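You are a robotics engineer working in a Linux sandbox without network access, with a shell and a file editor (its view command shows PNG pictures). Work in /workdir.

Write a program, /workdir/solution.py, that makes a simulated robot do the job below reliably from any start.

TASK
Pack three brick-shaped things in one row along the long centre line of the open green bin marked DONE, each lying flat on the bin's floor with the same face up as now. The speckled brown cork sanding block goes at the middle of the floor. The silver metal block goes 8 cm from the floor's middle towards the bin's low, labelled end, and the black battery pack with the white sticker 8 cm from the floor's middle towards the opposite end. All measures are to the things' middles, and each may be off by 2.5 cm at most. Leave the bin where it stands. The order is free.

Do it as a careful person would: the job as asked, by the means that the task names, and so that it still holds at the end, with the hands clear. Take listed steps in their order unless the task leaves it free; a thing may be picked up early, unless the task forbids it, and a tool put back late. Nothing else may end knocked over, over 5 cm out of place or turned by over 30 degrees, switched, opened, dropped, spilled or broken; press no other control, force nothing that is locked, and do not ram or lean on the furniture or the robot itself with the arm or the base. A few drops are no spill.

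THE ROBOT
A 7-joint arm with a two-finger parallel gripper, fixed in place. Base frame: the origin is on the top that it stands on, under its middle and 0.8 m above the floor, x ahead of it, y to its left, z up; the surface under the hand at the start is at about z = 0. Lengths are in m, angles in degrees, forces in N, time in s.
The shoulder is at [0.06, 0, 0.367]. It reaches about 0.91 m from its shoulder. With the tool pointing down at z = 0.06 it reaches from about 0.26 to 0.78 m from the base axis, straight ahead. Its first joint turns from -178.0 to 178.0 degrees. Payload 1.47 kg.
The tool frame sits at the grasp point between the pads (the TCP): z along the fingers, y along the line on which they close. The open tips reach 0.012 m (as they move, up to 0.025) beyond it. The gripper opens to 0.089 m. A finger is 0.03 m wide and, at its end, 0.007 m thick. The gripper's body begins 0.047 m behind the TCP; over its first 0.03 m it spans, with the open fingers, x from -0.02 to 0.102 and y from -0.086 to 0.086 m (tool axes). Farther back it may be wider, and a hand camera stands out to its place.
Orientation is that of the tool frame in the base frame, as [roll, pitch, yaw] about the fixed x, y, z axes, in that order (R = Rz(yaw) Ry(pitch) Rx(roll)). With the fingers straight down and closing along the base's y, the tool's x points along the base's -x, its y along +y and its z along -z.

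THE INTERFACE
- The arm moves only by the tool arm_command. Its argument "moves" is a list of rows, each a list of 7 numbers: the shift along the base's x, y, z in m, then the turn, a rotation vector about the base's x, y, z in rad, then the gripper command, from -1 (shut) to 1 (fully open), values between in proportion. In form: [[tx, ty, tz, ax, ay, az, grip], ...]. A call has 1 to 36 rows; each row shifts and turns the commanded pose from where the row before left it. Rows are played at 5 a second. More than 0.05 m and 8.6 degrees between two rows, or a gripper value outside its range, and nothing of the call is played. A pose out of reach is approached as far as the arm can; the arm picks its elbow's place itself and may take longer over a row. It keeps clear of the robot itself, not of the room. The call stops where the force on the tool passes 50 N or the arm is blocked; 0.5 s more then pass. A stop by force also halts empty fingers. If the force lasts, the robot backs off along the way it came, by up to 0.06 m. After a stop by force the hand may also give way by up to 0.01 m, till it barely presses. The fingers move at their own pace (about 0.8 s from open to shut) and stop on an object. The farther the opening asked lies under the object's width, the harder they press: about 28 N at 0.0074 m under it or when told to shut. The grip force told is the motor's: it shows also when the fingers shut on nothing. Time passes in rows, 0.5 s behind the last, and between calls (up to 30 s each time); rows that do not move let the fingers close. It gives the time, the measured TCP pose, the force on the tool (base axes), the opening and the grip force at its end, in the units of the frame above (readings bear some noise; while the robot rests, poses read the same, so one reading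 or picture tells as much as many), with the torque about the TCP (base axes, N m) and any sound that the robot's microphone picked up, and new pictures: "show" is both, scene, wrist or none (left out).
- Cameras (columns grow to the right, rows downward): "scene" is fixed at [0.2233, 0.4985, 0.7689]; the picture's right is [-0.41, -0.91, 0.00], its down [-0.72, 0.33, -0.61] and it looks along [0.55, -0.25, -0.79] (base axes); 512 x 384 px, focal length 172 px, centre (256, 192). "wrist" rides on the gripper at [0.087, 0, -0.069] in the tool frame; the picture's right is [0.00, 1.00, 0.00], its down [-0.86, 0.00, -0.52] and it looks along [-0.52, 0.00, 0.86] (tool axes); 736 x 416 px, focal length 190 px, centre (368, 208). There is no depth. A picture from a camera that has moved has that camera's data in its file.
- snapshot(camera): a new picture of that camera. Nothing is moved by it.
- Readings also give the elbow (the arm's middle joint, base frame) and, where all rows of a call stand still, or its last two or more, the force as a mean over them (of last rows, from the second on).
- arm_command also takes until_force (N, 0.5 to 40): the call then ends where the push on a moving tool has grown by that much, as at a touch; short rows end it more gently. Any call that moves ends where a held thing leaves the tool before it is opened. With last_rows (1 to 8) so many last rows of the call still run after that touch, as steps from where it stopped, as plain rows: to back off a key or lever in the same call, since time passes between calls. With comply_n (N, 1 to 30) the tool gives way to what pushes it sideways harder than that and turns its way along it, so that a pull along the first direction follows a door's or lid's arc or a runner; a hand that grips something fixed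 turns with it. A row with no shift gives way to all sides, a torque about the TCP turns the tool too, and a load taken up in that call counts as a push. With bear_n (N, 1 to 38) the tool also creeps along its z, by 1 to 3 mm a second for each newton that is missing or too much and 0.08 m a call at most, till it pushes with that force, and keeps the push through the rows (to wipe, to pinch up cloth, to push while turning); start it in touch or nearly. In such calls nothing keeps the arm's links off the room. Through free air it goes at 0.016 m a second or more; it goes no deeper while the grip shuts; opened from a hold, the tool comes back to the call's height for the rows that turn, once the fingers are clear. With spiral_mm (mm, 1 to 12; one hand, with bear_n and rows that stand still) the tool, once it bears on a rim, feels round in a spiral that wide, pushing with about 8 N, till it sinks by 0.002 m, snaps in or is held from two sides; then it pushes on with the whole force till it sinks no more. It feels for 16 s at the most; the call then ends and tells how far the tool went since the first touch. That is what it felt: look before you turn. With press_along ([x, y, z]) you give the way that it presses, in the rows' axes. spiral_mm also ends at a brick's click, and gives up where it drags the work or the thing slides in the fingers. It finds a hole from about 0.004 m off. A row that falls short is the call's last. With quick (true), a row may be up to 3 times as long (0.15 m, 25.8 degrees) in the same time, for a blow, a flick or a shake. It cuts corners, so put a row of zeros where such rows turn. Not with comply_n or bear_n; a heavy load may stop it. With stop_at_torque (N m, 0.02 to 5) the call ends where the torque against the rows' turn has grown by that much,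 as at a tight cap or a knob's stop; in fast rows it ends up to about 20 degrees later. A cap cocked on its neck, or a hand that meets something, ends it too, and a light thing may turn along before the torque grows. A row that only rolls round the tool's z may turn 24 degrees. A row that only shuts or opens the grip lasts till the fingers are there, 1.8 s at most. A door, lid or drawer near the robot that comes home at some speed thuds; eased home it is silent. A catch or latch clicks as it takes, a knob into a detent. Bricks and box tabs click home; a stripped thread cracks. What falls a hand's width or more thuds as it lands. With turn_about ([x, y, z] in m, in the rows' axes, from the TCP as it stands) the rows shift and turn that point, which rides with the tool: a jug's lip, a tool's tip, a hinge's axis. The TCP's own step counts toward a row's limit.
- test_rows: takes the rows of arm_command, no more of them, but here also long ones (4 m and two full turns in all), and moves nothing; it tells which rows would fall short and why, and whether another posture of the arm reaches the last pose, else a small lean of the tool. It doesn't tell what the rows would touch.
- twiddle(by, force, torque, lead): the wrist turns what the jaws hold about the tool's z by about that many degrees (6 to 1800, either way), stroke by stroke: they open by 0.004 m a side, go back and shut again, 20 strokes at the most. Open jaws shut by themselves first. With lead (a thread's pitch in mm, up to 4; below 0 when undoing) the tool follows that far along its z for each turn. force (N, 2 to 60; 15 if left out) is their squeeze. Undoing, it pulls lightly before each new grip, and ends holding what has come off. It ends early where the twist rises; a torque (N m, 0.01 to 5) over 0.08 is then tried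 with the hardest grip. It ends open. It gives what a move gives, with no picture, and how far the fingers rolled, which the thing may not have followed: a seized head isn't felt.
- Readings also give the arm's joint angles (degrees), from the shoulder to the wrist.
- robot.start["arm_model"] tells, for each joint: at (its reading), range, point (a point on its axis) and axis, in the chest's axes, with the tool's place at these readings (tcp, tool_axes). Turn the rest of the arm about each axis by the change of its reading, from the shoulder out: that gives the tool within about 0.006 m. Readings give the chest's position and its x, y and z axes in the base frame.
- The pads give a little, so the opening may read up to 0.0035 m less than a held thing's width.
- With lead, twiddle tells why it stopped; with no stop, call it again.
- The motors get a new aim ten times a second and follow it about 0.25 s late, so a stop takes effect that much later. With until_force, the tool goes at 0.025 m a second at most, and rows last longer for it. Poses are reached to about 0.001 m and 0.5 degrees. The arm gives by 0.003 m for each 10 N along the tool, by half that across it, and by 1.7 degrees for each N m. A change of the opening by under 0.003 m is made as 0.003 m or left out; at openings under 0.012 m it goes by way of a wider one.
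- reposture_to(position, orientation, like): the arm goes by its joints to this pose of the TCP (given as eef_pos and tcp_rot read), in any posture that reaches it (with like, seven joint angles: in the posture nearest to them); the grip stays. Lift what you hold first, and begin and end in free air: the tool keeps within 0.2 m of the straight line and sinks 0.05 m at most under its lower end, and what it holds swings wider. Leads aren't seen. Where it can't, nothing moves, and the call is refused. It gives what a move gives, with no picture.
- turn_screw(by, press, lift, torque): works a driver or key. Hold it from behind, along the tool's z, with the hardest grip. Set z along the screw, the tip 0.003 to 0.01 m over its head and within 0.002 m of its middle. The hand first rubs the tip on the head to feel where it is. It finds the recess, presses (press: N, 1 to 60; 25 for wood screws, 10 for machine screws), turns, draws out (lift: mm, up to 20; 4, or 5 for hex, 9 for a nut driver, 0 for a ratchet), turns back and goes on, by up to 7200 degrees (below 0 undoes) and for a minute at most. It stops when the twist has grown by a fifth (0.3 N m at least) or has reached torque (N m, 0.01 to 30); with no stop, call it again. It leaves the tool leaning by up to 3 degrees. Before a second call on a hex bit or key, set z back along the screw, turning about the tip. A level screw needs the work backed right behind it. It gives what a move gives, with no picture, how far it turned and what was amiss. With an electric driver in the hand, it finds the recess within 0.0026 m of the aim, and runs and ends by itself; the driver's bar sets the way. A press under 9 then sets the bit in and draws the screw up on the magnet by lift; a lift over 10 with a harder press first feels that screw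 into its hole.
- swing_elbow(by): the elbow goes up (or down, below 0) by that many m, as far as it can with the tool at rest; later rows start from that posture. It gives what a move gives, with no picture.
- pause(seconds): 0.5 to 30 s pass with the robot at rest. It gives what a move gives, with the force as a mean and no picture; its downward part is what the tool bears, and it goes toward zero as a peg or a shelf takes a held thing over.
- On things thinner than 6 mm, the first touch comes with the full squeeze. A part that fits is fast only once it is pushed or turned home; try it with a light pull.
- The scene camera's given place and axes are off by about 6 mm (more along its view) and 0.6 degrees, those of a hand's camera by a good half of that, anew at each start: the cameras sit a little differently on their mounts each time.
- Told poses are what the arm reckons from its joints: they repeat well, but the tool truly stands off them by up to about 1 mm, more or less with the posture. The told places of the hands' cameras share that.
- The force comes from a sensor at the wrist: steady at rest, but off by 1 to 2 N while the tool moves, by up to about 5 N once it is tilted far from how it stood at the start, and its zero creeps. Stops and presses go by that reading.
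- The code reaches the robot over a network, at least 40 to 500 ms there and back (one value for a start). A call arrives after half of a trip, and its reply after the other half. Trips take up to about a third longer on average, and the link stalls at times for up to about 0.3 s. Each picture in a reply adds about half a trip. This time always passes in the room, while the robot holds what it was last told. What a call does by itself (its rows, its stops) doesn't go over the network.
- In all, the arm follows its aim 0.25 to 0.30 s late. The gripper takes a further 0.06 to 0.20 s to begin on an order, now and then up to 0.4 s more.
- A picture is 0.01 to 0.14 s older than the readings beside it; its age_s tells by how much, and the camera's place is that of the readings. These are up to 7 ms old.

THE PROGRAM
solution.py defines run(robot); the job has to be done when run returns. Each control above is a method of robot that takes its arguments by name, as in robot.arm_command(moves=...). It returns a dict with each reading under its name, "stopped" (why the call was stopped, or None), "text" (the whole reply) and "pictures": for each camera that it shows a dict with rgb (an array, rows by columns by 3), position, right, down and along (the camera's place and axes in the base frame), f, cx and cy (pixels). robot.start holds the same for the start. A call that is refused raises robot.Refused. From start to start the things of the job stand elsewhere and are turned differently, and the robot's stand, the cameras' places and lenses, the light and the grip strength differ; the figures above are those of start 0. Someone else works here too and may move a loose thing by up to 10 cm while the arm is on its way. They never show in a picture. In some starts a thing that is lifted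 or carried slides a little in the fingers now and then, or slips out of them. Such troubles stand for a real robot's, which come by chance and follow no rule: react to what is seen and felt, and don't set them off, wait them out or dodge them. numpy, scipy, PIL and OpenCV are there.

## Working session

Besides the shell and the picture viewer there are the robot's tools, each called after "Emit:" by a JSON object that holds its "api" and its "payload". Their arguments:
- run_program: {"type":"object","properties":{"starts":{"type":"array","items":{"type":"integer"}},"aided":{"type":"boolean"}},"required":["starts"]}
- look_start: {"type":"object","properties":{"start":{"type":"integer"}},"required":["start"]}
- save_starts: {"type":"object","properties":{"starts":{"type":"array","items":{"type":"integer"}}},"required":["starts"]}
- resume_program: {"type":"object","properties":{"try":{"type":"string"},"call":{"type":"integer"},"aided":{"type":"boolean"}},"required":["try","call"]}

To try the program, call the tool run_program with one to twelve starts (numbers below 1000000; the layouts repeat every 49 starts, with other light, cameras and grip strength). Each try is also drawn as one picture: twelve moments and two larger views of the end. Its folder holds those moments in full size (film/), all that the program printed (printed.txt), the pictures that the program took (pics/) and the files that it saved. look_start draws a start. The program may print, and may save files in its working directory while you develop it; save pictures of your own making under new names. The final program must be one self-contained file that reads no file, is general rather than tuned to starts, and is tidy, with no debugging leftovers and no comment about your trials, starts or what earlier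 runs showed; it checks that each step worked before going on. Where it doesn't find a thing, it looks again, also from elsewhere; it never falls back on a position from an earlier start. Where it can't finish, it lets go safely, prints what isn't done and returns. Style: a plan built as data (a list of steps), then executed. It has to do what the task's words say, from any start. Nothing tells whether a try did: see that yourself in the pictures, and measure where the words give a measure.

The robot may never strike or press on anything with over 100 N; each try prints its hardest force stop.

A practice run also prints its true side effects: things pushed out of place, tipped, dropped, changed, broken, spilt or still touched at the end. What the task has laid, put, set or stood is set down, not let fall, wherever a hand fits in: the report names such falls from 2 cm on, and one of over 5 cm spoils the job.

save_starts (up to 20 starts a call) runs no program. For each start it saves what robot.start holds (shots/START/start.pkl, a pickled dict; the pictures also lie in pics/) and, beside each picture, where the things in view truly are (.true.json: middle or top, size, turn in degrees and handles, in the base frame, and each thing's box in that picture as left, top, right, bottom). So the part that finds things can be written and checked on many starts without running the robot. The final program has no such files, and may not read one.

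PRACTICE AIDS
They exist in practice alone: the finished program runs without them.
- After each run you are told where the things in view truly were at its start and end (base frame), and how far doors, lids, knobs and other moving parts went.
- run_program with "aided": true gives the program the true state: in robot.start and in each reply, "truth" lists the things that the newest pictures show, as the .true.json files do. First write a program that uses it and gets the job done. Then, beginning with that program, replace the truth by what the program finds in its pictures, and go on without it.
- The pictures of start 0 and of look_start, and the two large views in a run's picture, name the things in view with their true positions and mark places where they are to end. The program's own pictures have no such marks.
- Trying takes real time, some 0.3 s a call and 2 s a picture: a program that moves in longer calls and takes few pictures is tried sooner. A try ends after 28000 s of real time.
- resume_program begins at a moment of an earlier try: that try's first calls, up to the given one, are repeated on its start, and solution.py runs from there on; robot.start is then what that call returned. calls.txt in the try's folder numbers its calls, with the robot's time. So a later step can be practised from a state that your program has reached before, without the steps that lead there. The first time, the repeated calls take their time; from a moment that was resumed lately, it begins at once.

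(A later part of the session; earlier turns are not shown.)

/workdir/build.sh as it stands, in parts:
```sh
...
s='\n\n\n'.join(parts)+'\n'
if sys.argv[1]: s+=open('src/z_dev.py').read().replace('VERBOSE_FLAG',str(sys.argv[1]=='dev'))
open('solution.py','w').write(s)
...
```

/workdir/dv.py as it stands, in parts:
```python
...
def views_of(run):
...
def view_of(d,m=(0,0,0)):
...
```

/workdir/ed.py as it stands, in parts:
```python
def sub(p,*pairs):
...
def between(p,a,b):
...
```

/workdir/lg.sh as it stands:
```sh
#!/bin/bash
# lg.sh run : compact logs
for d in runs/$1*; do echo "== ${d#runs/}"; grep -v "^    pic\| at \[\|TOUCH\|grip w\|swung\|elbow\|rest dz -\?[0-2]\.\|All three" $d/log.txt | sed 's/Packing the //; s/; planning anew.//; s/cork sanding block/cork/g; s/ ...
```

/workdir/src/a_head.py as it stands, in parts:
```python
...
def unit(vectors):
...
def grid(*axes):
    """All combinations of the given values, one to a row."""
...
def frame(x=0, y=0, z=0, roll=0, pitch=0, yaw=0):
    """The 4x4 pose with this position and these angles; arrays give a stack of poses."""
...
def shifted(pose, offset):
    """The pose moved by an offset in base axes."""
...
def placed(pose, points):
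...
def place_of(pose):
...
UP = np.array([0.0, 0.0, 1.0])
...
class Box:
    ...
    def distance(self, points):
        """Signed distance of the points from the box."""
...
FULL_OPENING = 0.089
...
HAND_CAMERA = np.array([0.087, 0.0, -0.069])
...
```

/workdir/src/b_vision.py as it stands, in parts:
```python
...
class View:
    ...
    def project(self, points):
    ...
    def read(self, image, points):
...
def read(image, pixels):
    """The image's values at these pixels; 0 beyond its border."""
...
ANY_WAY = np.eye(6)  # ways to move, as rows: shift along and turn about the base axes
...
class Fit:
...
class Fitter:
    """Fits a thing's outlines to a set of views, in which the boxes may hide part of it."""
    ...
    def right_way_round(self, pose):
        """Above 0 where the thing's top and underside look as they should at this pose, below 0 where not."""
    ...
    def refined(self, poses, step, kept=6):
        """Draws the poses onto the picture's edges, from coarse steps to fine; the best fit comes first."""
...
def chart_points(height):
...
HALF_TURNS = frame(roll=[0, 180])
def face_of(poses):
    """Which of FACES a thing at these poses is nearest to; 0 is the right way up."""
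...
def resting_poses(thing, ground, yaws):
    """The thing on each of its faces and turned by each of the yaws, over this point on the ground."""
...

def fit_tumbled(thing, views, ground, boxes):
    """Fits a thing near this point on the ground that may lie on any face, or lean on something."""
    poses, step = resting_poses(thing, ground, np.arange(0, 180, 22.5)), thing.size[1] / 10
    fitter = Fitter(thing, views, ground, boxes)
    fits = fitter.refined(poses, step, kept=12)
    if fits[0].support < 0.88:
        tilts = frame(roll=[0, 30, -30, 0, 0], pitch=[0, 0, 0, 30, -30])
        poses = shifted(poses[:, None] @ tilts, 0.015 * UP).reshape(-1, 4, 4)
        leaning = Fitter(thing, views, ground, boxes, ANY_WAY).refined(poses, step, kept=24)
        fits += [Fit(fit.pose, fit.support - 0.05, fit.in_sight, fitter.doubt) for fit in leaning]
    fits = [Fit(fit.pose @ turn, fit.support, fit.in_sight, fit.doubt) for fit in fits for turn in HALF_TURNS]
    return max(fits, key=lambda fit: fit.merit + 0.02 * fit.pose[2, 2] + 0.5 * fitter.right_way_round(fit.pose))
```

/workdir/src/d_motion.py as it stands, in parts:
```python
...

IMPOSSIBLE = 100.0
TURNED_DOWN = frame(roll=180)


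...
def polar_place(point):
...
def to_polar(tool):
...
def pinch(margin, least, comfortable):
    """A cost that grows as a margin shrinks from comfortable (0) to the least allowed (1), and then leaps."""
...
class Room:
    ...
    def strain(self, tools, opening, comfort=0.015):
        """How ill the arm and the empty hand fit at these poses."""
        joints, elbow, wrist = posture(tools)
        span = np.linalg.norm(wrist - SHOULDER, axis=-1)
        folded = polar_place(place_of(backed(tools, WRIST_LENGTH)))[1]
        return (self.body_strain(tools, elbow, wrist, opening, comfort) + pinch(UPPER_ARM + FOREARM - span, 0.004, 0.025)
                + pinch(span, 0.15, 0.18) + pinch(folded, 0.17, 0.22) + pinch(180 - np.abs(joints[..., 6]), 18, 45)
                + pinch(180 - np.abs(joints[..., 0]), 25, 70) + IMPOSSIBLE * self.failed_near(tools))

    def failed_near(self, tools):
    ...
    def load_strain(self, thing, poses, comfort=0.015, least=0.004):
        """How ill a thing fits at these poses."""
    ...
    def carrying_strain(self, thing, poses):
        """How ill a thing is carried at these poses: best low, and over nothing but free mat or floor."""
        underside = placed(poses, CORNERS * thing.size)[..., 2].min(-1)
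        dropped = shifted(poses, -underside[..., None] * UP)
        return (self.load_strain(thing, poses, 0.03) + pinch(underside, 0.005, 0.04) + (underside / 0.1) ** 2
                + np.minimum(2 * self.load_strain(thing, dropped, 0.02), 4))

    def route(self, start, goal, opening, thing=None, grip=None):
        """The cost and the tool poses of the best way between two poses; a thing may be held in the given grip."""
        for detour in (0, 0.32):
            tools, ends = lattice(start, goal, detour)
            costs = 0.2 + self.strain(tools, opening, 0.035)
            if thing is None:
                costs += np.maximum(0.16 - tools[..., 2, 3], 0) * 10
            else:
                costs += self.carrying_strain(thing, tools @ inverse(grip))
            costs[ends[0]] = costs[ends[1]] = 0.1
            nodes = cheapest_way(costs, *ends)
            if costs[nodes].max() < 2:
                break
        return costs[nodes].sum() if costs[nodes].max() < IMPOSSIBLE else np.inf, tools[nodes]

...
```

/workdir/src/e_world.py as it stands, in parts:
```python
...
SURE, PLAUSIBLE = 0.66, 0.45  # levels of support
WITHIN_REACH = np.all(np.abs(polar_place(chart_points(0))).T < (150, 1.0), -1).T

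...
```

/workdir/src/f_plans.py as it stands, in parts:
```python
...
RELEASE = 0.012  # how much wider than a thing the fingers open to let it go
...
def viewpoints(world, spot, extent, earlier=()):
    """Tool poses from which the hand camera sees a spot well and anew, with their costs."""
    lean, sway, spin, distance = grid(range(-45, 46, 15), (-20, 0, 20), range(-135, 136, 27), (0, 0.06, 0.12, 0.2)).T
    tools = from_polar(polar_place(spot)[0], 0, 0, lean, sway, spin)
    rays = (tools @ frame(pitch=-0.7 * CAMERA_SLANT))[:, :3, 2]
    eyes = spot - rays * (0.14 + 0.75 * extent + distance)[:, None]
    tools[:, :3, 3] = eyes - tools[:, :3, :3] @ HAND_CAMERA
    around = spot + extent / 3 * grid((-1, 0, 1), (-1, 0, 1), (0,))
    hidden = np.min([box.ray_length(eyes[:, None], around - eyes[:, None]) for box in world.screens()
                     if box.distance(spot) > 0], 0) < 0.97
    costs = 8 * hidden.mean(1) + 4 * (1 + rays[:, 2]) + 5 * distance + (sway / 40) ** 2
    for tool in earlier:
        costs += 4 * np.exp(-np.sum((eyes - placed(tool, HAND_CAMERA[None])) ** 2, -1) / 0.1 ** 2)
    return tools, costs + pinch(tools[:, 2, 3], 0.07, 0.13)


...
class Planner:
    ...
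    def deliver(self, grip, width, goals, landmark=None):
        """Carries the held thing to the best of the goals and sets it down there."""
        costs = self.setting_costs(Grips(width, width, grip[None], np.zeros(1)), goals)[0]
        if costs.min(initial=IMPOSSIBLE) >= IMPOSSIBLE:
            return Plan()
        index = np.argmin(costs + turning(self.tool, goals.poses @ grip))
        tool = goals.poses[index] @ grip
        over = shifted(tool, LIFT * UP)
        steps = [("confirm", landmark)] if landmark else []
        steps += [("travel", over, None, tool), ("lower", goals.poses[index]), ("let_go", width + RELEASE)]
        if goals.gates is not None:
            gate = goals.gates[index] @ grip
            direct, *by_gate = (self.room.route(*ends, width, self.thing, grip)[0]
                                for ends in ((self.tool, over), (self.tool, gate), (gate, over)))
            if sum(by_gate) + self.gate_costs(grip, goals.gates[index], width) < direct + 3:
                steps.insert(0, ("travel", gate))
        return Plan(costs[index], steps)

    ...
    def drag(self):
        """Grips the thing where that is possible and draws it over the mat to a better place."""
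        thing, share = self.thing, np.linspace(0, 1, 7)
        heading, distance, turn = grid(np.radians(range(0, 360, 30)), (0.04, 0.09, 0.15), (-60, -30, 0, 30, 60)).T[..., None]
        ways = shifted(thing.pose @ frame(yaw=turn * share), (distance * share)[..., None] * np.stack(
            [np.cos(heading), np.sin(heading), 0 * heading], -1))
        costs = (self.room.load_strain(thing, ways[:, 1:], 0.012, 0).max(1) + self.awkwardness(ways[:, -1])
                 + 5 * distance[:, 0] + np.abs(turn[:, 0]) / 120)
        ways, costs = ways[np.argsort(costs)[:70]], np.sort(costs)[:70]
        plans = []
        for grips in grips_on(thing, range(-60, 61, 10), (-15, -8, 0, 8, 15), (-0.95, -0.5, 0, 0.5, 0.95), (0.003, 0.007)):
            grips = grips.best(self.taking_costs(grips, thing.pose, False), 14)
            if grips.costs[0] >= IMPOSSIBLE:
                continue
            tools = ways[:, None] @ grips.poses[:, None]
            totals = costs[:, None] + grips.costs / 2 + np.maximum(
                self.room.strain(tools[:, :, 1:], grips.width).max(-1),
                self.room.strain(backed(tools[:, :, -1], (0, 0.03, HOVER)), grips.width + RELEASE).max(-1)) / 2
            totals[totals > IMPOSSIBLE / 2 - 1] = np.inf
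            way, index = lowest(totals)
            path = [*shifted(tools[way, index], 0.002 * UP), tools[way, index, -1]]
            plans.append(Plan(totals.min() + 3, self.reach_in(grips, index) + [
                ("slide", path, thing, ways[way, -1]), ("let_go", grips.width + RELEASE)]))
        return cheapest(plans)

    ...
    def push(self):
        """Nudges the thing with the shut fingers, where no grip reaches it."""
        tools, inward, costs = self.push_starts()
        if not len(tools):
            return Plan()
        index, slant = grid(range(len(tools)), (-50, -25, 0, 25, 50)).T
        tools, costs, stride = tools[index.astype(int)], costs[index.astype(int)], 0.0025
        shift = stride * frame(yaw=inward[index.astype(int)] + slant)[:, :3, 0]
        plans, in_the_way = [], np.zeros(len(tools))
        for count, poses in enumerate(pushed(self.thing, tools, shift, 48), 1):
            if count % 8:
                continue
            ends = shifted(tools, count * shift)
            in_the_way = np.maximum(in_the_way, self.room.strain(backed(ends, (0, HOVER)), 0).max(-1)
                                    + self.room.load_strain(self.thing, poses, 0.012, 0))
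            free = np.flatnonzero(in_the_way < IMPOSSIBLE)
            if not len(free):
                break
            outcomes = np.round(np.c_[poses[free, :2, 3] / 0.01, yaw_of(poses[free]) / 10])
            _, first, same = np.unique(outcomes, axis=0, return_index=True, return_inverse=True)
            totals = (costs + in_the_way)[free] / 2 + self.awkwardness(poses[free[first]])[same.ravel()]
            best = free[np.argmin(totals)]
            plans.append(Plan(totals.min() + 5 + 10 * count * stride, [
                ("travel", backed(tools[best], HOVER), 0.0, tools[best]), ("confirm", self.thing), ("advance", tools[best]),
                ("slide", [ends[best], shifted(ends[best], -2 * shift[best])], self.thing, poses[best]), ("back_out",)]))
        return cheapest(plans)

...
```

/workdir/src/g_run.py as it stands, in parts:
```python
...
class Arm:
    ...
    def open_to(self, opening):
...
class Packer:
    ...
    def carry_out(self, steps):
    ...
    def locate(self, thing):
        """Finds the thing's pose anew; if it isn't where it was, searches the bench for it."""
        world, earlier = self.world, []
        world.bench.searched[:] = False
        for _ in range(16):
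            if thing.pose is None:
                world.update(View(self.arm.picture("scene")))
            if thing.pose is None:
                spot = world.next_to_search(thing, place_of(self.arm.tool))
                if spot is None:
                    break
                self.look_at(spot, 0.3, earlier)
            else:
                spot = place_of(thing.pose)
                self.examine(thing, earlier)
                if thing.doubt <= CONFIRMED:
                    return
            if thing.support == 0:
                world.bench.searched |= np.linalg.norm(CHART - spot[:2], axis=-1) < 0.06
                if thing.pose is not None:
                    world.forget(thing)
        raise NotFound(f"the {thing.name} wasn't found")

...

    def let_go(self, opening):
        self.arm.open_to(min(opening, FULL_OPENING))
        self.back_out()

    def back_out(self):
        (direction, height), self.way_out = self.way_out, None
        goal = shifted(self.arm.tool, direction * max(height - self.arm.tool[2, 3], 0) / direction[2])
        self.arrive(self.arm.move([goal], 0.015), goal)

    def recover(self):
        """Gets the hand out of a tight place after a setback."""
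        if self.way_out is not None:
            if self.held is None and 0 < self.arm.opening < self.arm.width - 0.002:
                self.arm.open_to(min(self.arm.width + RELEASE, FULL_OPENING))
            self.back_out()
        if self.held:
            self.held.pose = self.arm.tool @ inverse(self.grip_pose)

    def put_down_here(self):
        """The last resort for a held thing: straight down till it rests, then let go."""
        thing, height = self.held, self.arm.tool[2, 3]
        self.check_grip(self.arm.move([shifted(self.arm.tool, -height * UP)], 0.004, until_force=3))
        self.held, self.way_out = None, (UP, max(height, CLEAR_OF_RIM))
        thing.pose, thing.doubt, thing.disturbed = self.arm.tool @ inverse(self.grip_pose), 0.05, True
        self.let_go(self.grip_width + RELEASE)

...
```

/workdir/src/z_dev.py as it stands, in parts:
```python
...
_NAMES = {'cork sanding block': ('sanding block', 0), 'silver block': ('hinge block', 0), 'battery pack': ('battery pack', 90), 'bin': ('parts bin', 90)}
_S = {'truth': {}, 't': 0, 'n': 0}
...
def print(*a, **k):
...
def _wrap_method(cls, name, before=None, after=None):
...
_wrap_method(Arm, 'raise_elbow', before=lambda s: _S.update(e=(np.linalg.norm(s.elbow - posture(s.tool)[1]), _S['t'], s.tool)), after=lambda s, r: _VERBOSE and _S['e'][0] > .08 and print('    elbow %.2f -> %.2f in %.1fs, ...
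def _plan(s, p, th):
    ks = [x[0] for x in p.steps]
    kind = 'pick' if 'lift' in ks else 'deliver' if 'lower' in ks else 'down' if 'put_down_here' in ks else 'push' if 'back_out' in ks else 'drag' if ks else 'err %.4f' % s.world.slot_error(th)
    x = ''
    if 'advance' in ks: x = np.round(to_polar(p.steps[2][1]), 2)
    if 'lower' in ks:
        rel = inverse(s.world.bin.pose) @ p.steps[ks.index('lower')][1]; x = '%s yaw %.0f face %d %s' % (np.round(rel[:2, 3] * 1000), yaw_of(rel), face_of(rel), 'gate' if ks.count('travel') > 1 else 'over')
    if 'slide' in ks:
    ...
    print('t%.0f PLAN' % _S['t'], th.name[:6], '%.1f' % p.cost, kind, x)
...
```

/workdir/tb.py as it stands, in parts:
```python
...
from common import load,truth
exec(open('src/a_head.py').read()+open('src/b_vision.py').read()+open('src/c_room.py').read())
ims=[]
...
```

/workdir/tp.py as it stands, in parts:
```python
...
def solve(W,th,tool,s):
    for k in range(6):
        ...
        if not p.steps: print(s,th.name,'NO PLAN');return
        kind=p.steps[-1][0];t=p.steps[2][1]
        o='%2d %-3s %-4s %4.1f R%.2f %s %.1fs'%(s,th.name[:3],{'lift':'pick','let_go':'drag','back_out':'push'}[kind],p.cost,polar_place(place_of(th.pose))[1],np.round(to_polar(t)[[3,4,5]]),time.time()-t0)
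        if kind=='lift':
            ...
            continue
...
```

```bash
cd /workdir && ./lg.sh 013 | grep -v "err 0"
```

```text
== 013_start0
t17 PLAN batter 5.1 pick [ 73.86 0.4 0.04 -0. 0. -18.5 ]
t30 PLAN batter 4.3 deliver [85. 0.] yaw 90 face 0 over
t57 PLAN cork s 4.7 pick [ 4.79 0.59 0.03 0. 0. 85.16]
t71 PLAN cork s 4.5 deliver [-5. 0.] yaw 90 face 0 over
 rest dz 4.3
t99 PLAN silver 9.6 drag [ 17.12 0.81 0.03 38.72 -10.92 -13.3 ] move [-0.09 0. ] -30
t131 PLAN silver 5.1 pick [ 18.12 0.74 0.04 18.54 5.42 -138.62]
silver: the silver isn't where it was
t154 PLAN silver 6.0 pick [ 17.82 0.74 0.04 12.36 27.86 -144.93]
silver: the silver isn't where it was
t180 PLAN silver 9.8 pick [12.84 0.77 0.04 19.32 21.37 38.19]
t194 PLAN silver 4.8 deliver [-85. 9.] yaw -90 face 0 over
silver: the silver didn't come to rest where it should
t209 PLAN silver 0.0 deliver [ 34. -265.] yaw -90 face 0 over
 rest dz 18.0
t239 PLAN silver 5.1 pick [ 4.06 0.51 0.03 -12.8 -11.64 59.75]
t256 PLAN silver 3.5 deliver [-85. 0.] yaw 90 face 0 over
 rest dz 8.4
== 013_start15
t14 PLAN batter 4.7 pick [ -35.01 0.14 0.04 -19.38 -8.63 -138.39]
t29 PLAN batter 1.6 deliver [85. 0.] yaw -90 face 0 over
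 stop: stopped in row 12: the held thing left the tool; t [0.2767, -0.2078, 0.0962] F [0.0, 0.0, 0.0] w 0.0602
battery: the battery slipped out of the fingers
t56 PLAN batter 1.0 pick [-34.98 0.26 0.04 0. 0. 103.15]
t72 PLAN batter 0.3 deliver [85. 0.] yaw 90 face 0 over
 rest dz 6.0
t102 PLAN cork s 18.3 push [-90.54 0.77 0.03 24.89 2.38 5.11] move [ 0.032 -0.008] -51
t136 PLAN cork s 7.0 drag [-84.04 0.8 0.03 34.1 26.68 50.7 ] move [-0.075 0.13 ] 0
t175 PLAN cork s 0.3 pick [-87.11 0.68 0.03 3.86 9.23 67.2 ]
t190 PLAN cork s 0.2 deliver [-5. 0.] yaw 90 face 0 over
cork: the cork slipped out of the fingers
t216 PLAN cork s 0.7 pick [ -68.27 0.43 0.04 -2.46 -9.69 -104.34]
t231 PLAN cork s 0.1 deliver [0. 0.] yaw 90 face 0 over
t258 PLAN silver 6.4 drag [-66.5 0.82 0.03 47.46 -18.05 -15.87] move [-0.045 0.078] -30
t293 PLAN silver 1.3 pick [ -68.36 0.75 0.03 15.69 12.56 -142.25]
t312 PLAN silver 0.2 deliver [-85. 0.] yaw -90 face 0 gate
== 013_start20
t22 PLAN batter 1.0 pick [44.79 0.34 0.04 0. 0. 35.61]
t38 PLAN batter 0.3 deliver [85. 0.] yaw 90 face 0 gate
t63 PLAN cork s 19.2 push [ 3.02 0.79 0.03 37.88 3.28 4.2 ] move [0.007 0.033] -48
t91 PLAN cork s 19.2 push [ 5.78 0.79 0.04 24.93 1.91 4.09] move [0.013 0.029] -42
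t118 PLAN cork s 19.6 push [ 8.2 0.8 0.03 37.92 2.6 3.33] move [0.007 0.018] -30
t146 PLAN cork s 10.2 drag [11.64 0.83 0.03 59.17 19.54 19.79] move [-0.15 0. ] 30
t182 PLAN cork s 1.9 pick [ 14.71 0.72 0.03 8.37 18.23 -115.2 ]
t198 PLAN cork s 0.2 deliver [-5. 0.] yaw -90 face 0 over
t227 PLAN silver 0.7 pick [18.48 0.64 0.03 0. 0. 71.57]
t241 PLAN silver 0.2 deliver [-85. 0.] yaw 90 face 0 over
== 013_start33
t13 PLAN batter 3.1 pick [ -34.54 0.27 0.04 -0. 0. -120.17]
t24 PLAN batter 0.3 deliver [85. 0.] yaw 90 face 0 over
t67 PLAN cork s 10.9 drag [115.81 0.27 0.03 -18.15 8.54 -24.36] move [0.13 0.075] 30
t109 PLAN cork s 1.7 pick [90.14 0.29 0.03 -8.68 -4.99 29.67]
t126 PLAN cork s 0.2 deliver [-0. 0.] yaw 90 face 0 gate
silver: the silver wasn't found.
silver: the silver wasn't found.
silver: the silver wasn't found.
Not done: the silver isn't in its place.
== 013_start43
t12 PLAN batter 3.9 pick [ 73.76 0.51 0.04 -20.99 2.58 11.83]
battery: the battery isn't where it was
t26 PLAN batter 2.0 pick [ 67.69 0.42 0.04 -19.61 -4.01 11.09]
t38 PLAN batter 0.3 deliver [85. 0.] yaw 90 face 0 gate
t73 PLAN cork s 19.8 push [-111.12 0.21 0.04 -23.76 -8. 17.54] move [0.055 0.008] 50
t114 PLAN cork s 4.0 pick [-78.26 0.19 0.04 -13.26 16.61 -69.01]
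t132 PLAN cork s 0.1 deliver [0. 0.] yaw -90 face 0 over
t181 PLAN silver 1.2 pick [-45.25 0.21 0.03 -12.74 -15.55 49.85]
t194 PLAN silver 0.2 deliver [-85. 0.] yaw -90 face 0 over
== 013_start6
t10 PLAN batter 1.0 pick [60.34 0.34 0.04 0. 0. 39.59]
battery: the battery isn't where it was
t24 PLAN batter 2.7 pick [ 53.42 0.37 0.04 -8.98 -19.22 45.85]
t37 PLAN batter 0.6 deliver [85. 0.] yaw -90 face 0 over
battery: the battery slipped out of the fingers
 stop: stopped in row 1: the held thing left the tool; th [0.2775, 0.3079, 0.0754] F [0.3, -0.1, -0.3] w 0.0602
battery: stopped in row 1: the held thing left the tool; the commanded pose is now the measured one
t54 PLAN batter 2.5 pick [ 54.86 0.38 0.04 -2.71 -11.89 42.42]
t68 PLAN batter 0.5 deliver [85. 0.] yaw -90 face 0 over
 rest dz 4.0
t94 PLAN cork s 6.4 drag [-0.14 0.77 0.03 15. 0.03 90.13] move [-0.09 0. ] 0
t123 PLAN cork s 0.5 pick [ 0.17 0.68 0.03 0.03 -10. -89.82]
t137 PLAN cork s 0.4 deliver [-5. -0.] yaw 90 face 0 over
 stop: stopped in row 17: the held thing left the tool; t [0.4027, 0.0026, 0.0894] F [0.0, -0.5, 0.5] w 0.0467
cork: the cork slipped out of the fingers
t155 PLAN cork s 0.5 pick [ -6.07 0.39 0.03 3.46 -9.39 -69.67]
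t169 PLAN cork s 0.3 deliver [-5. -0.] yaw 90 face 0 gate
t193 PLAN silver 4.2 drag [ 16.15 0.76 0.03 19.3 -5.36 -14.95] move [-0.09 0. ] 0
t222 PLAN silver 0.7 pick [18.12 0.68 0.03 0. 0. 72.56]
t236 PLAN silver 0.2 deliver [-85. 0.] yaw 90 face 0 over
 rest dz 6.0
```

```bash
cd /workdir && grep -c . runs/013_start33/views.jsonl; python - <<'E'
import json
for l in open('runs/013_start33/views.jsonl'):
    d=json.loads(l)
    if 'hinge block' in d['truth']: print(d['n'],d['cam'],d['truth']['hinge block'])
E
sed -n '/t126/,$p' runs/013_start33/log.txt | grep -v "^    pic" | cut -c1-90 | head -30; sed -n '/t126/,$p' runs/013_start33/log.txt | grep  "^    pic" | awk -F'|' '{print $1,$5}' | head -24
```

```text
94
6 wrist {'name': 'hinge block', 'centre': [-0.171, -0.031, 0.011], 'size': [0.07, 0.045, 0.022], 'yaw': 180.0, 'tilt': 0, 'foot_top_z': [0.0, 0.022]}
36 wrist {'name': 'hinge block', 'centre': [-0.171, -0.031, 0.011], 'size': [0.07, 0.045, 0.022], 'yaw': 180.0, 'tilt': 0, 'foot_top_z': [0.0, 0.022]}
39 wrist {'name': 'hinge block', 'centre': [-0.171, -0.031, 0.011], 'size': [0.07, 0.045, 0.022], 'yaw': 180.0, 'tilt': 0, 'foot_top_z': [0.0, 0.022]}
63 wrist {'name': 'hinge block', 'centre': [-0.171, -0.031, 0.011], 'size': [0.07, 0.045, 0.022], 'yaw': 180.0, 'tilt': 0, 'foot_top_z': [0.0, 0.022]}
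64 scene {'name': 'hinge block', 'centre': [-0.171, -0.031, 0.011], 'size': [0.07, 0.045, 0.022], 'yaw': 180.0, 'tilt': 0, 'foot_top_z': [0.0, 0.022]}
65 wrist {'name': 'hinge block', 'centre': [-0.171, -0.031, 0.011], 'size': [0.07, 0.045, 0.022], 'yaw': 180.0, 'tilt': 0, 'foot_top_z': [0.0, 0.022]}
88 wrist {'name': 'hinge block', 'centre': [-0.171, -0.031, 0.011], 'size': [0.07, 0.045, 0.022], 'yaw': 180.0, 'tilt': 0, 'foot_top_z': [0.0, 0.022]}
89 scene {'name': 'hinge block', 'centre': [-0.171, -0.031, 0.011], 'size': [0.07, 0.045, 0.022], 'yaw': 180.0, 'tilt': 0, 'foot_top_z': [0.0, 0.022]}
92 wrist {'name': 'hinge block', 'centre': [-0.171, -0.031, 0.011], 'size': [0.07, 0.045, 0.022], 'yaw': 180.0, 'tilt': 0, 'foot_top_z': [0.0, 0.022]}
t126 PLAN cork s 0.2 deliver [-0.  0.] yaw 90 face 0 gate
  t130 at [ 48.95   0.3    0.07 -10.13  -1.26   4.8 ] dq [ 1.  0. -1.  0. -0. -0.  0.]
  t134 at [16.96  0.37  0.07 -7.95 -6.42 36.46] dq [ 14.   1. -13.   0.   7.  -1.  -4.]
      stop: stopped in row 12: TOUCH [0.4124, 0.1078, 0.0356] F [-0.1, 0.4, 1.0] w 0.0619
  rest dz 0.3
  t143 at [14.05  0.34  0.16  0.   -0.   27.36] dq [ 17.  -0. -17.  -0.  -2.   0.   2.]
t144 PLAN cork s 0.0 err 0.0004 
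  t150 at [38.    0.65  0.11 15.    0.    0.  ] dq [ 5.  0. -6. -0.  8.  0. -6.]
  t155 at [27.46  0.83  0.13 45.   -0.   -0.  ] dq [ 2.  0. -3. -0. 11.  0. -7.]
  t162 at [ 18.47   0.47   0.16  12.66 -21.52 -60.61] dq [ 73.  27. -70.   0.  66.  -6. -4
  t168 swung
  t169 at [ 29.45   0.24   0.46   9.09 -23.19 -69.96] dq [-4. -0.  2.  0.  2. -1. -2.]
  t176 at [55.54  0.29  0.27 15.    0.    0.  ] dq [ 28.  -5. -30.  -2. -34.   7.  25.]
  t181 swung
  t182 at [-3.59  0.73  0.27 14.99 -0.44 25.35] dq [ 0.  0. -0. -0.  0.  0. -0.]
  t189 at [34.42  0.66  0.3  30.   -0.    0.  ] dq [-8.  0.  8. -0. -7.  0.  5.]
  t201 at [115.42   0.36   0.24  24.22  26.83  14.44] dq [-18.  -1.  19.  -2.  13.   6. -1
  t214 at [-13.42   0.3    0.27  -3.5   19.7  118.27] dq [ 43.  -8. -40.   1. -21.  -4.  1
  t220 swung
  t221 at [ 25.25   0.81   0.29  29.99   0.93 -25.39] dq [ 0.  0. -1. -0.  1.  0. -1.]
  t228 at [  0.28   0.36   0.33  14.82   2.34 -45.24] dq [ 9. -0. -8.  0. -6. -0.  5.]
  t235 at [-36.44   0.15   0.13 -44.97   1.72  79.28] dq [ 55.   4. -53.  -0.   9.   1.  -
  t241 swung
  t242 at [10.23  0.36  0.39 15.    0.   -0.  ] dq [ 1. -0. -0. -0. -0. -0.  0.]
  t256 at [139.74   0.41   0.17 -46.68 -14.43 -59.66] dq [-39.  16.  55.  -3. -29.  13.  2
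  t261 swung
  t262 at [ 90.31   0.35   0.12  -0.    -0.   -28.17] dq [-0.  0.  0. -0. -0. -0.  0.]
    elbow 0.10 -> 0.03 in 1.3s, tool moved 0.5 dq [ 14.  -1. -16.  -0.  -8.   1.   6.]
  t283 at [-122.      0.39    0.2   -48.02   -6.63  122.05] dq [ 40.  15. -53.  -1.  25.  
Packing the silver block: the silver block wasn't found.
    pic11 W   sil d14 s0.69
    pic12 W   sil d14 s0.69
    pic13 W   sil d14 s0.00
    pic14 S   sil d26 s0.56
    pic15 W   sil d26 s0.00
    pic16 S   sil d39 s0.52
    pic17 W   sil d39 s0.00
    pic18 S   sil --
    pic19 W   sil --
    pic20 S   sil --
    pic21 W   sil --
    pic22 S   sil --
    pic23 W   sil d14 s0.57
    pic24 W   sil d14 s0.00
    pic25 S   sil --
    pic26 W   sil --
    pic27 S   sil --
    pic28 W   sil d32 s0.49
    pic29 W   sil d32 s0.00
    pic30 S   sil --
    pic31 W   sil d21 s0.58
    pic32 W   sil d21 s0.00
    pic33 S   sil --
    pic34 W   sil --
```

Emit:
{"api": "look_start", "payload": {"start": 33}}

```text
time_s: 0.0
eef_pos: [0.4325, -0.2186, 0.3534]
tcp_rot: [180.0, -0.1, 179.9]
force: [0.0, 0.0, 0.0]
torque: [0.0, 0.0, 0.0]
gripper_width: 0.0889
finger_force: 0.0
joint angles: [-44.5, -8.3, 13.3, 121.3, 2.1, 66.8, 148.0]
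elbow: [0.074, 0.0029, 0.664]
chest position: [0.0, 0.0, 0.367]
chest axes: [[1.0, -0.0004, 0.0], [0.0004, 1.0, 0.0], [0.0, 0.0, 1.0]]
pictures: runs/014_start33/pics/000_scene.png, runs/014_start33/pics/000_wrist.png
```

```bash
cd /workdir && python - <<'E'
exec(open('dv.py').read())
V={d['n']:d for d in views_of('013_start33')};ims=[]
for n in (6,36,39,64):
    d=V[n];v=view_of(d);im=v.rgb[:,:,::-1].copy();c=v.project(np.array([[-.171,-.031,.011]]))[0].astype(int);cv2.circle(im,tuple(c),22,(255,0,255),1);print(n,to_polar(d['tool']).round(2),v.eye)
    ims.append(cv2.resize(im,(640,362)))
cv2.imwrite('v/a.png',np.vstack([np.hstack(ims[:2]),np.hstack(ims[2:])]))
E
```

```text
6 [107.24   0.27   0.14 -18.36  17.22  37.8 ] [-0.076  0.334  0.197]
36 [139.81   0.41   0.17 -46.78 -13.96 -59.71] [-0.291  0.369  0.195]
39 [-121.87    0.39    0.2   -48.2    -6.78  122.05] [-0.087 -0.39   0.269]
64 [-117.05    0.23    0.19  -30.1     0.13    0.3 ] [0.4   0.496 0.792]
```

View /workdir/v/a.png

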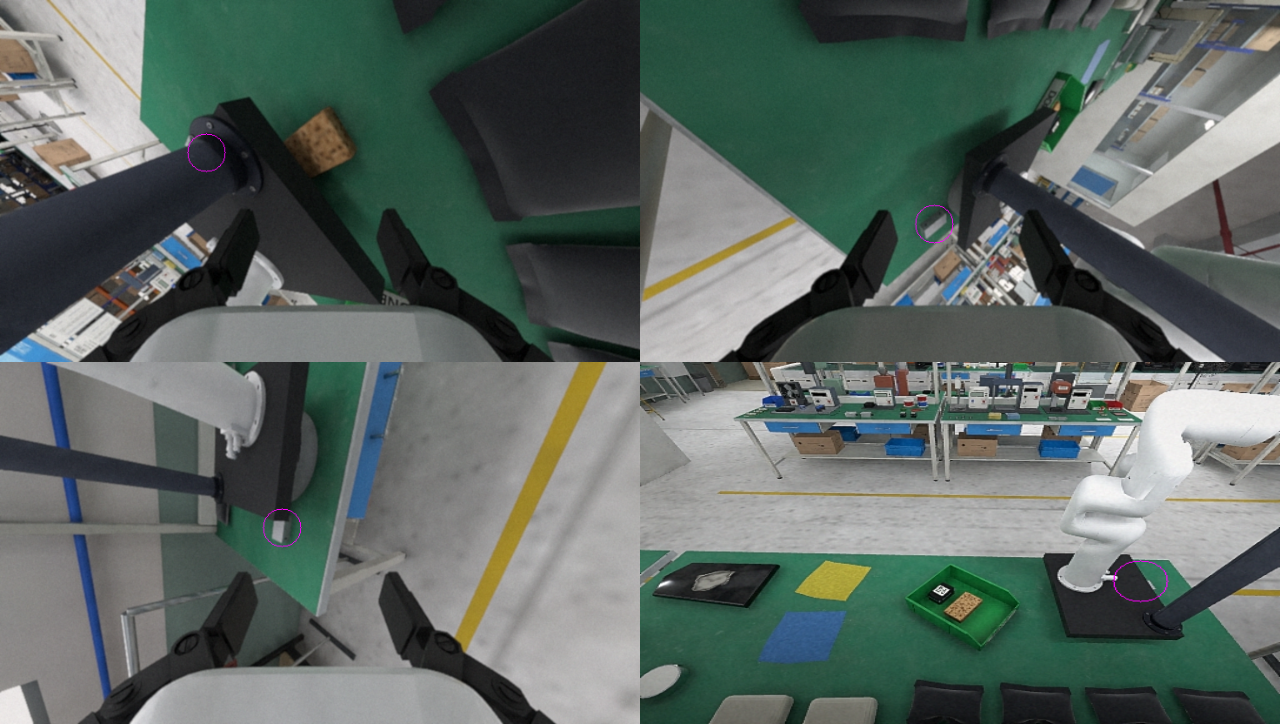

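```bash
cd /workdir && cat tv2.py | head -20; for s in 0 15; do python - $s <<'E'
import json,sys,numpy as np
last={}
for l in open(f'runs/013_start{sys.argv[1]}/views.jsonl'):
    d=json.loads(l)
    for n in('parts bin',):
        if n in d['truth']:
            t=d['truth'][n];v=(t['centre'][:2],t['yaw'])
            if last.get(n)!=v: print(sys.argv[1],d['n'],n,v);last[n]=v
E
done; sed -n '/t131/,/t239/p' runs/013_start0/log.txt | awk -F'|' '{print $1,$5}' | cut -c1-130; sed -n '/t190/,/t216/p' runs/013_start15/log.txt | awk -F'|' '{print $1,$2,$4}'| cut -c1-130
```

```text
import sys,json
last={}
for l in open(f'runs/{sys.argv[1]}/views.jsonl'):
    d=json.loads(l)
    for n,t in d['truth'].items():
        if n in('sanding block','hinge block','battery pack','parts bin'):
            k=(tuple(round(x,3) for x in t['centre']),round(t['yaw']),round(t['tilt']))
            if n not in last or max(abs(a-b) for a,b in zip(k[0],last[n][0]))>.003 or abs(k[2]-last[n][2])>2: print(d['n'],n,k,'held' if d['held'] else '');last[n]=k
0 1 parts bin ([0.312, 0.105], -23.0)
0 5 parts bin ([0.311, 0.102], -23.0)
15 1 parts bin ([0.22, -0.401], -174.0)
15 9 parts bin ([0.215, -0.401], -172.0)
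t131 PLAN silver 5.1 pick [  18.12    0.74    0.04   18.54    5.42 -138.62] 
  t138 at [  17.59    0.72    0.1    18.49    5.58 -138.11] dq [ 3.  0. -3. -0.  7.  1. -5.] 
    pic14 W   sil d4 s0.75 e(-7,-9,10)-8
Packing the silver block: the silver block isn't where it was; planning anew. 
  t147 at [18.14  0.7   0.12 15.    0.    0.  ] dq [-14.   2.  18.  -1. -23.   2.  13.] 
    pic15 W   sil d3 s0.91 e(-0,-1,0)-0
  t153 at [18.56  0.73  0.31 15.    0.    0.  ] dq [-12.   2.  21.  -1. -17.   1.   8.] 
    pic16 W   sil d3 s0.91 e(-0,-1,0)-0
t154 PLAN silver 6.0 pick [  17.82    0.74    0.04   12.36   27.86 -144.93] 
  t163 at [  15.25    0.73    0.1    11.01   28.38 -142.08] dq [ -5.   1.  11.   0. -10.  -2.   1.] 
    pic17 W   sil d3 s0.96 e(-1,-1,0)1
Packing the silver block: the silver block isn't where it was; planning anew. 
  t173 at [13.53  0.73  0.11 15.    0.   -0.  ] dq [-11.   2.  17.  -1. -22.   2.  11.] 
    pic18 W   sil d3 s0.93 e(-1,-0,0)0
  t179 at [13.53  0.68  0.3  30.   -0.   -0.  ] dq [-19.   2.  21.  -1. -19.   1.  13.] 
    pic19 W   sil d3 s0.93 e(-1,-0,0)0
t180 PLAN silver 9.8 pick [12.84  0.77  0.04 19.32 21.37 38.19] 
  t185 at [10.88  0.75  0.1  18.58 22.   40.18] dq [-22.   8.  42.   0. -51.  -3.  20.] 
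    pic20 W   sil d3 s0.96 e(-1,-1,9)0
  grip w 0.0704 of 0.070 27.7 F [0.5, -0.4, 0.6] 
t194 PLAN silver 4.8 deliver [-85.   9.] yaw -90 face 0 over 
    pic21 W   sil d3 s0.96 e(-1,-1,10)0
  t206 at [  10.28    0.22    0.07  -26.98  -23.86 -131.83] dq [-20.   1.  17.  -1. -13.   3.  11.] 
      stop: stopped in row 7: TOUCH [0.2736, 0.0389, 0.0518] F [0.4, -0.1, -1.4] w 0.07 
Packing the silver block: the silver block didn't come to rest where it should; planning anew. 
t209 PLAN silver 0.0 deliver [  34. -265.] yaw -90 face 0 over 
  t214 at [   4.35    0.51    0.06  -24.43  -26.47 -125.85] dq [-8.  1.  9. -1. -9.  3.  8.] 
      stop: stopped in row 6: TOUCH [0.5739, 0.0392, 0.0492] F [0.3, -0.2, -1.4] w 0.07 
  rest dz 18.0 
  t222 at [   4.28    0.55    0.11  -15.      0.3  -136.13] dq [-12.   1.  15.  -0. -11.   1.   7.] 
    pic22 W   sil d3 s0.95 e(-1,0,0)0
  t238 at [  5.44   0.54   0.23 -14.99   0.55 132.94] dq [-45.  21.  67.  -3. -42.  12.  26.] 
    pic23 W   sil d3 s0.95 e(-1,0,0)0
t239 PLAN silver 5.1 pick [  4.06   0.51   0.03 -12.8  -11.64  59.75] 
t190 PLAN cork s 0.2 deliver [-5.  0.] yaw 90 face 0 over  
    pic18 W   bin d7 s0.67 e(0,-3)-1   cor d3 s0.96 e(-2,-0,-1)-1 
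  t199 at [-69.15   0.43   0.07   2.17   9.56  76.6 ] dq [-10.   0.  10.  -0.  -0.  -1.  -2.]  
      stop: stopped in row 5: TOUCH [0.2116, -0.4002, 0.0599] F [0.8, -0.4, 1.6] w 0.0474  
Packing the cork sanding block: the cork sanding block slipped out of the fingers; planning anew.  
  t207 at [-69.24   0.39   0.15  15.     0.08  27.31] dq [ 5.  0. -5. -0.  1. -0. -1.]  
    pic19 W   bin d5 s0.88 e(-2,-2)-1   cor d3 s0.96 e(-2,-2,0)-0 
  t215 at [-73.46   0.39   0.27  14.95   1.22 -49.44] dq [-1.  0.  1. -0.  1. -0. -1.]  
    pic20 W   bin d5 s0.95 e(-1,-0)-1   cor d3 s0.96 e(-2,-2,0)-0 
t216 PLAN cork s 0.7 pick [ -68.27    0.43    0.04   -2.46   -9.69 -104.34]  
```

```bash
cd /workdir && export OMP_NUM_THREADS=1 && python - <<'E'
from ed import *
b='src/b_vision.py'
s=open(b).read()
sub(b,(s[s.index('def fit_tumbled('):],'''def is_propped(thing, pose, boxes):
    """Whether a thing could stay at this pose: it touches one of the boxes, and sinks into nothing."""
    points = placed(pose, grid(*[np.linspace(-0.5, 0.5, 11)] * 3) * thing.size)
    return points[:, 2].min() > -0.005 and abs(min(box.distance(points).min() for box in boxes)) < 0.006


def fit_tumbled(thing, views, ground, boxes):
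    """Fits a thing near this point on the ground that may lie on any face, or lean on something."""
    poses, step = resting_poses(thing, ground, np.arange(0, 180, 22.5)), thing.size[1] / 10
    fitter = Fitter(thing, views, ground, boxes)
    fits = fitter.refined(poses, step, kept=12)
    if fits[0].support < 0.85:
        tilts = frame(roll=[0, 30, -30, 0, 0], pitch=[0, 0, 0, 30, -30])
        poses = shifted(poses[:, None] @ tilts, 0.015 * UP).reshape(-1, 4, 4)
        fits += [Fit(fit.pose, fit.support - 0.08, fit.in_sight, fitter.doubt)
                 for fit in Fitter(thing, views, ground, boxes, ANY_WAY).refined(poses, step, kept=24)
                 if is_propped(thing, fit.pose, boxes)]
    fits = [Fit(fit.pose @ turn, fit.support, fit.in_sight, fit.doubt) for fit in fits for turn in HALF_TURNS]
    return max(fits, key=lambda fit: fit.merit + 0.02 * fit.pose[2, 2] + 0.5 * fitter.right_way_round(fit.pose))
'''))
sub('src/d_motion.py',
 ("""                + pinch(180 - np.abs(joints[..., 0]), 25, 70) + IMPOSSIBLE * self.failed_near(tools))""",
  """                + 2 * pinch(180 - np.abs(joints[..., 0]), 3, 70) + IMPOSSIBLE * self.failed_near(tools))"""),
 (between('src/d_motion.py','        return (self.load_strain(thing, poses, 0.03) + pinch(underside','    def route'),
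  '''        sagged = np.minimum(self.load_strain(thing, shifted(poses, -SAG * UP), 0.025), 1.5)
        return (3 * (self.load_strain(thing, poses, 0.03) + sagged) + pinch(underside, 0.005, 0.045) + (underside / 0.1) ** 2
                + np.minimum(2 * self.load_strain(thing, dropped, 0.02), 4))

'''),
 ("costs = 0.2 + self.strain(tools, opening, 0.035)","costs = 0.2 + 2 * self.strain(tools, opening, 0.04)"),
 ("IMPOSSIBLE = 100.0\n","IMPOSSIBLE = 100.0\nSAG = 0.015  # how far a carried thing may have slid down in the fingers\n"))
sub('src/e_world.py',
 ("WITHIN_REACH = np.all(np.abs(polar_place(chart_points(0))).T < (150, 1.0), -1).T","WITHIN_REACH = polar_place(chart_points(0))[1] < 1.0"))
f='src/f_plans.py'
sub(f,
 ("""        costs += 4 * np.exp(-np.sum((eyes - placed(tool, HAND_CAMERA[None])) ** 2, -1) / 0.1 ** 2)
""","""        costs += 4 * np.exp(-np.sum((rays - unit(spot - placed(tool, HAND_CAMERA[None]))) ** 2, -1) / 0.4 ** 2)
"""),
 ('("let_go", width + RELEASE)','("let_go",)'),('("let_go", grips.width + RELEASE)','("let_go",)'),('("back_out",)','("let_go",)'))
g='src/g_run.py'
sub(g,
 (between(g,'    def let_go(self, opening):','    def back_out'),'''    def let_go(self):
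        if self.grip_width is not None:
            self.arm.open_to(min(max(self.grip_width, self.arm.width) + RELEASE, FULL_OPENING))
        self.grip_width = None
        self.back_out()

'''),
 ("""            if self.held is None and 0 < self.arm.opening < self.arm.width - 0.002:
                self.arm.open_to(min(self.arm.width + RELEASE, FULL_OPENING))
            self.back_out()
""","""            self.carry_out([("back_out",) if self.held else ("let_go",)])
"""),
 ("self.let_go(self.grip_width + RELEASE)","self.let_go()"),
 ("for _ in range(16):","for _ in range(24):"))
sub('src/z_dev.py',("'push' if 'back_out' in ks else 'drag' if ks","'drag' if 'grip' in ks else 'push' if ks"),
 ("def _plan(s, p, th):","""def _tum(s, r, th, views):
    n, dy = _NAMES[th.name]; T = _S['truth'].get(n)
    print('    tumbled fit', th.name[:3], 'd%.0f s%.2f' % (th.doubt * 1000, th.support), 'face', face_of(th.pose), 'tilt %.0f' % np.degrees(np.arccos(min(th.pose[2, 2], 1))), *(('e', np.round((place_of(th.pose) - T['centre']) * 1000), 'true tilt', T['tilt']) if T else ()))
_wrap_method(World, 'seek_tumbled', after=_tum)
def _plan(s, p, th):"""))
sub('tp.py',("kind=p.steps[-1][0];","ks=[x[0] for x in p.steps];kind='lift' if 'lift' in ks else 'let_go' if 'grip' in ks else 'back_out';"))
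E
python tp.py 0 1 15 27 29| cut -c1-150; ./build.sh dev
cat >> lg.sh <<'E'
E
cat > res.py <<'E'
# res.py run-prefix : outcome from the last truths of aided runs
import json,sys,glob,numpy as np
for d in sorted(r for a in sys.argv[1:] for r in glob.glob(f'runs/{a}*')):
    first={};last={}
    for l in open(d+'/views.jsonl'):
        for n,t in json.loads(l)['truth'].items(): first.setdefault(n,t);last[n]=t
    b=last['parts bin'];a=np.radians(b['yaw']+90);u=np.array([np.cos(a),np.sin(a)]);o=''
    for n,s in(('battery pack',.08),('sanding block',0),('hinge block',-.08)):
        t=last.get(n);o+=' %s %s'%(n[:3],'?' if t is None else '%.0f%s'%(1000*np.linalg.norm(np.array(t['centre'][:2])-b['centre'][:2]-s*u),' TILT%d'%t['tilt'] if t['tilt']>1 else ''))
    m=1000*np.linalg.norm(np.array(b['centre'])-first['parts bin']['centre'])
    print(d[5:],o,'BIN MOVED %.0f'%m if m>1.5 else '')
E
python res.py 012 013
```

```text
 0 bat pick  5.2 R0.40 [ -0.  -0. -18.] 0.5s w 0.075 [85.  0.] 90 face 0 c4.3 over ['17 z0.12'] 1.8s
 0 cor pick  4.7 R0.59 [ -0.   0. -95.] 0.5s w 0.062 [0. 0.] 90 face 0 c4.5 over ['18 z0.12'] 1.7s
 0 sil drag  9.6 R0.83 [ 39. -11. -13.] 1.4s move [-0.09  0.  ] -30
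 0 sil pick  5.2 R0.75 [  15.   13. -140.] 0.4s w 0.07 [-85.   0.] 90 face 0 c4.2 over ['22 z0.13'] 1.7s
 1 bat pick  2.8 R0.21 [ -7.   7. -42.] 0.4s w 0.075 [80.  0.] 90 face 0 c1.8 over ['30 z0.12'] 2.7s
 1 cor pick  0.7 R0.58 [ -0.   0. -94.] 0.5s w 0.062 [-5.  0.] 90 face 0 c0.7 over ['16 z0.08'] 1.2s
 1 sil pick  0.6 R0.63 [  -0.    0. -109.] 0.5s w 0.07 [-85.   0.] -90 face 0 c0.2 over ['16 z0.08'] 1.1s
15 bat pick  4.7 R0.14 [ -19.   -9. -138.] 0.4s w 0.075 [85.  0.] -90 face 0 c1.7 over ['16 z0.10'] 1.4s
15 cor push 18.3 R0.80 [25.  2.  5.] 4.9s move [ 0.045 -0.009] -50
15 cor pick  4.1 R0.82 [  34.   11. -154.] 0.4s w 0.062 [-10.   0.] -90 face 0 c1.5 GATE ['25 z0.07', '10 z0.09'] 2.5s
15 sil drag  6.4 R0.85 [ 48. -18. -16.] 1.4s move [-0.13   0.075] -30
15 sil pick  1.0 R0.73 [   7.    7. -136.] 0.4s w 0.07 [-85.   0.] 90 face 0 c0.2 GATE ['28 z0.07', '9 z0.09'] 1.5s
27 bat pick  0.9 R0.65 [  -0.    0. -121.] 0.4s w 0.075 [85.  0.] -90 face 0 c0.4 over ['12 z0.12'] 1.2s
27 cor pick  1.4 R0.18 [ -7. -19.  69.] 0.4s w 0.062 [-5.  0.] 90 face 0 c0.3 over ['22 z0.10'] 1.9s
27 sil pick  1.2 R0.18 [-20.   2.  -6.] 0.4s w 0.07 [-85.   0.] -90 face 0 c0.2 over ['16 z0.08'] 0.7s
29 bat pick  5.1 R0.21 [-10.   3. -16.] 0.4s w 0.075 [85.  0.] 90 face 0 c4.3 over ['24 z0.14'] 1.8s
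29 cor pick  4.3 R0.58 [ -1. -10. -97.] 0.5s w 0.062 [-5.  0.] -90 face 0 c4.3 over ['18 z0.12'] 1.5s
29 sil pick  7.0 R0.66 [  -0.    0. -107.] 0.5s w 0.07 [-80.   0.] 90 face 0 c6.6 over ['14 z0.12'] 1.0s
1658 solution.py
012_start13  bat 6 san 10 hin 5 
012_start2  bat 4 san 8 hin 6 
012_start5  bat 8 san 0 hin 2 
012_start9  bat 1 san 4 hin 7 
013_start0  bat 4 san 6 hin 10 BIN MOVED 3
013_start15  bat 9 san 2 hin 5 BIN MOVED 5
013_start20  bat 4 san 7 hin 5 
013_start33  bat 7 san 1 hin 531 
013_start43  bat 7 san 2 hin 6 
013_start6  bat 6 san 6 hin 6 
```

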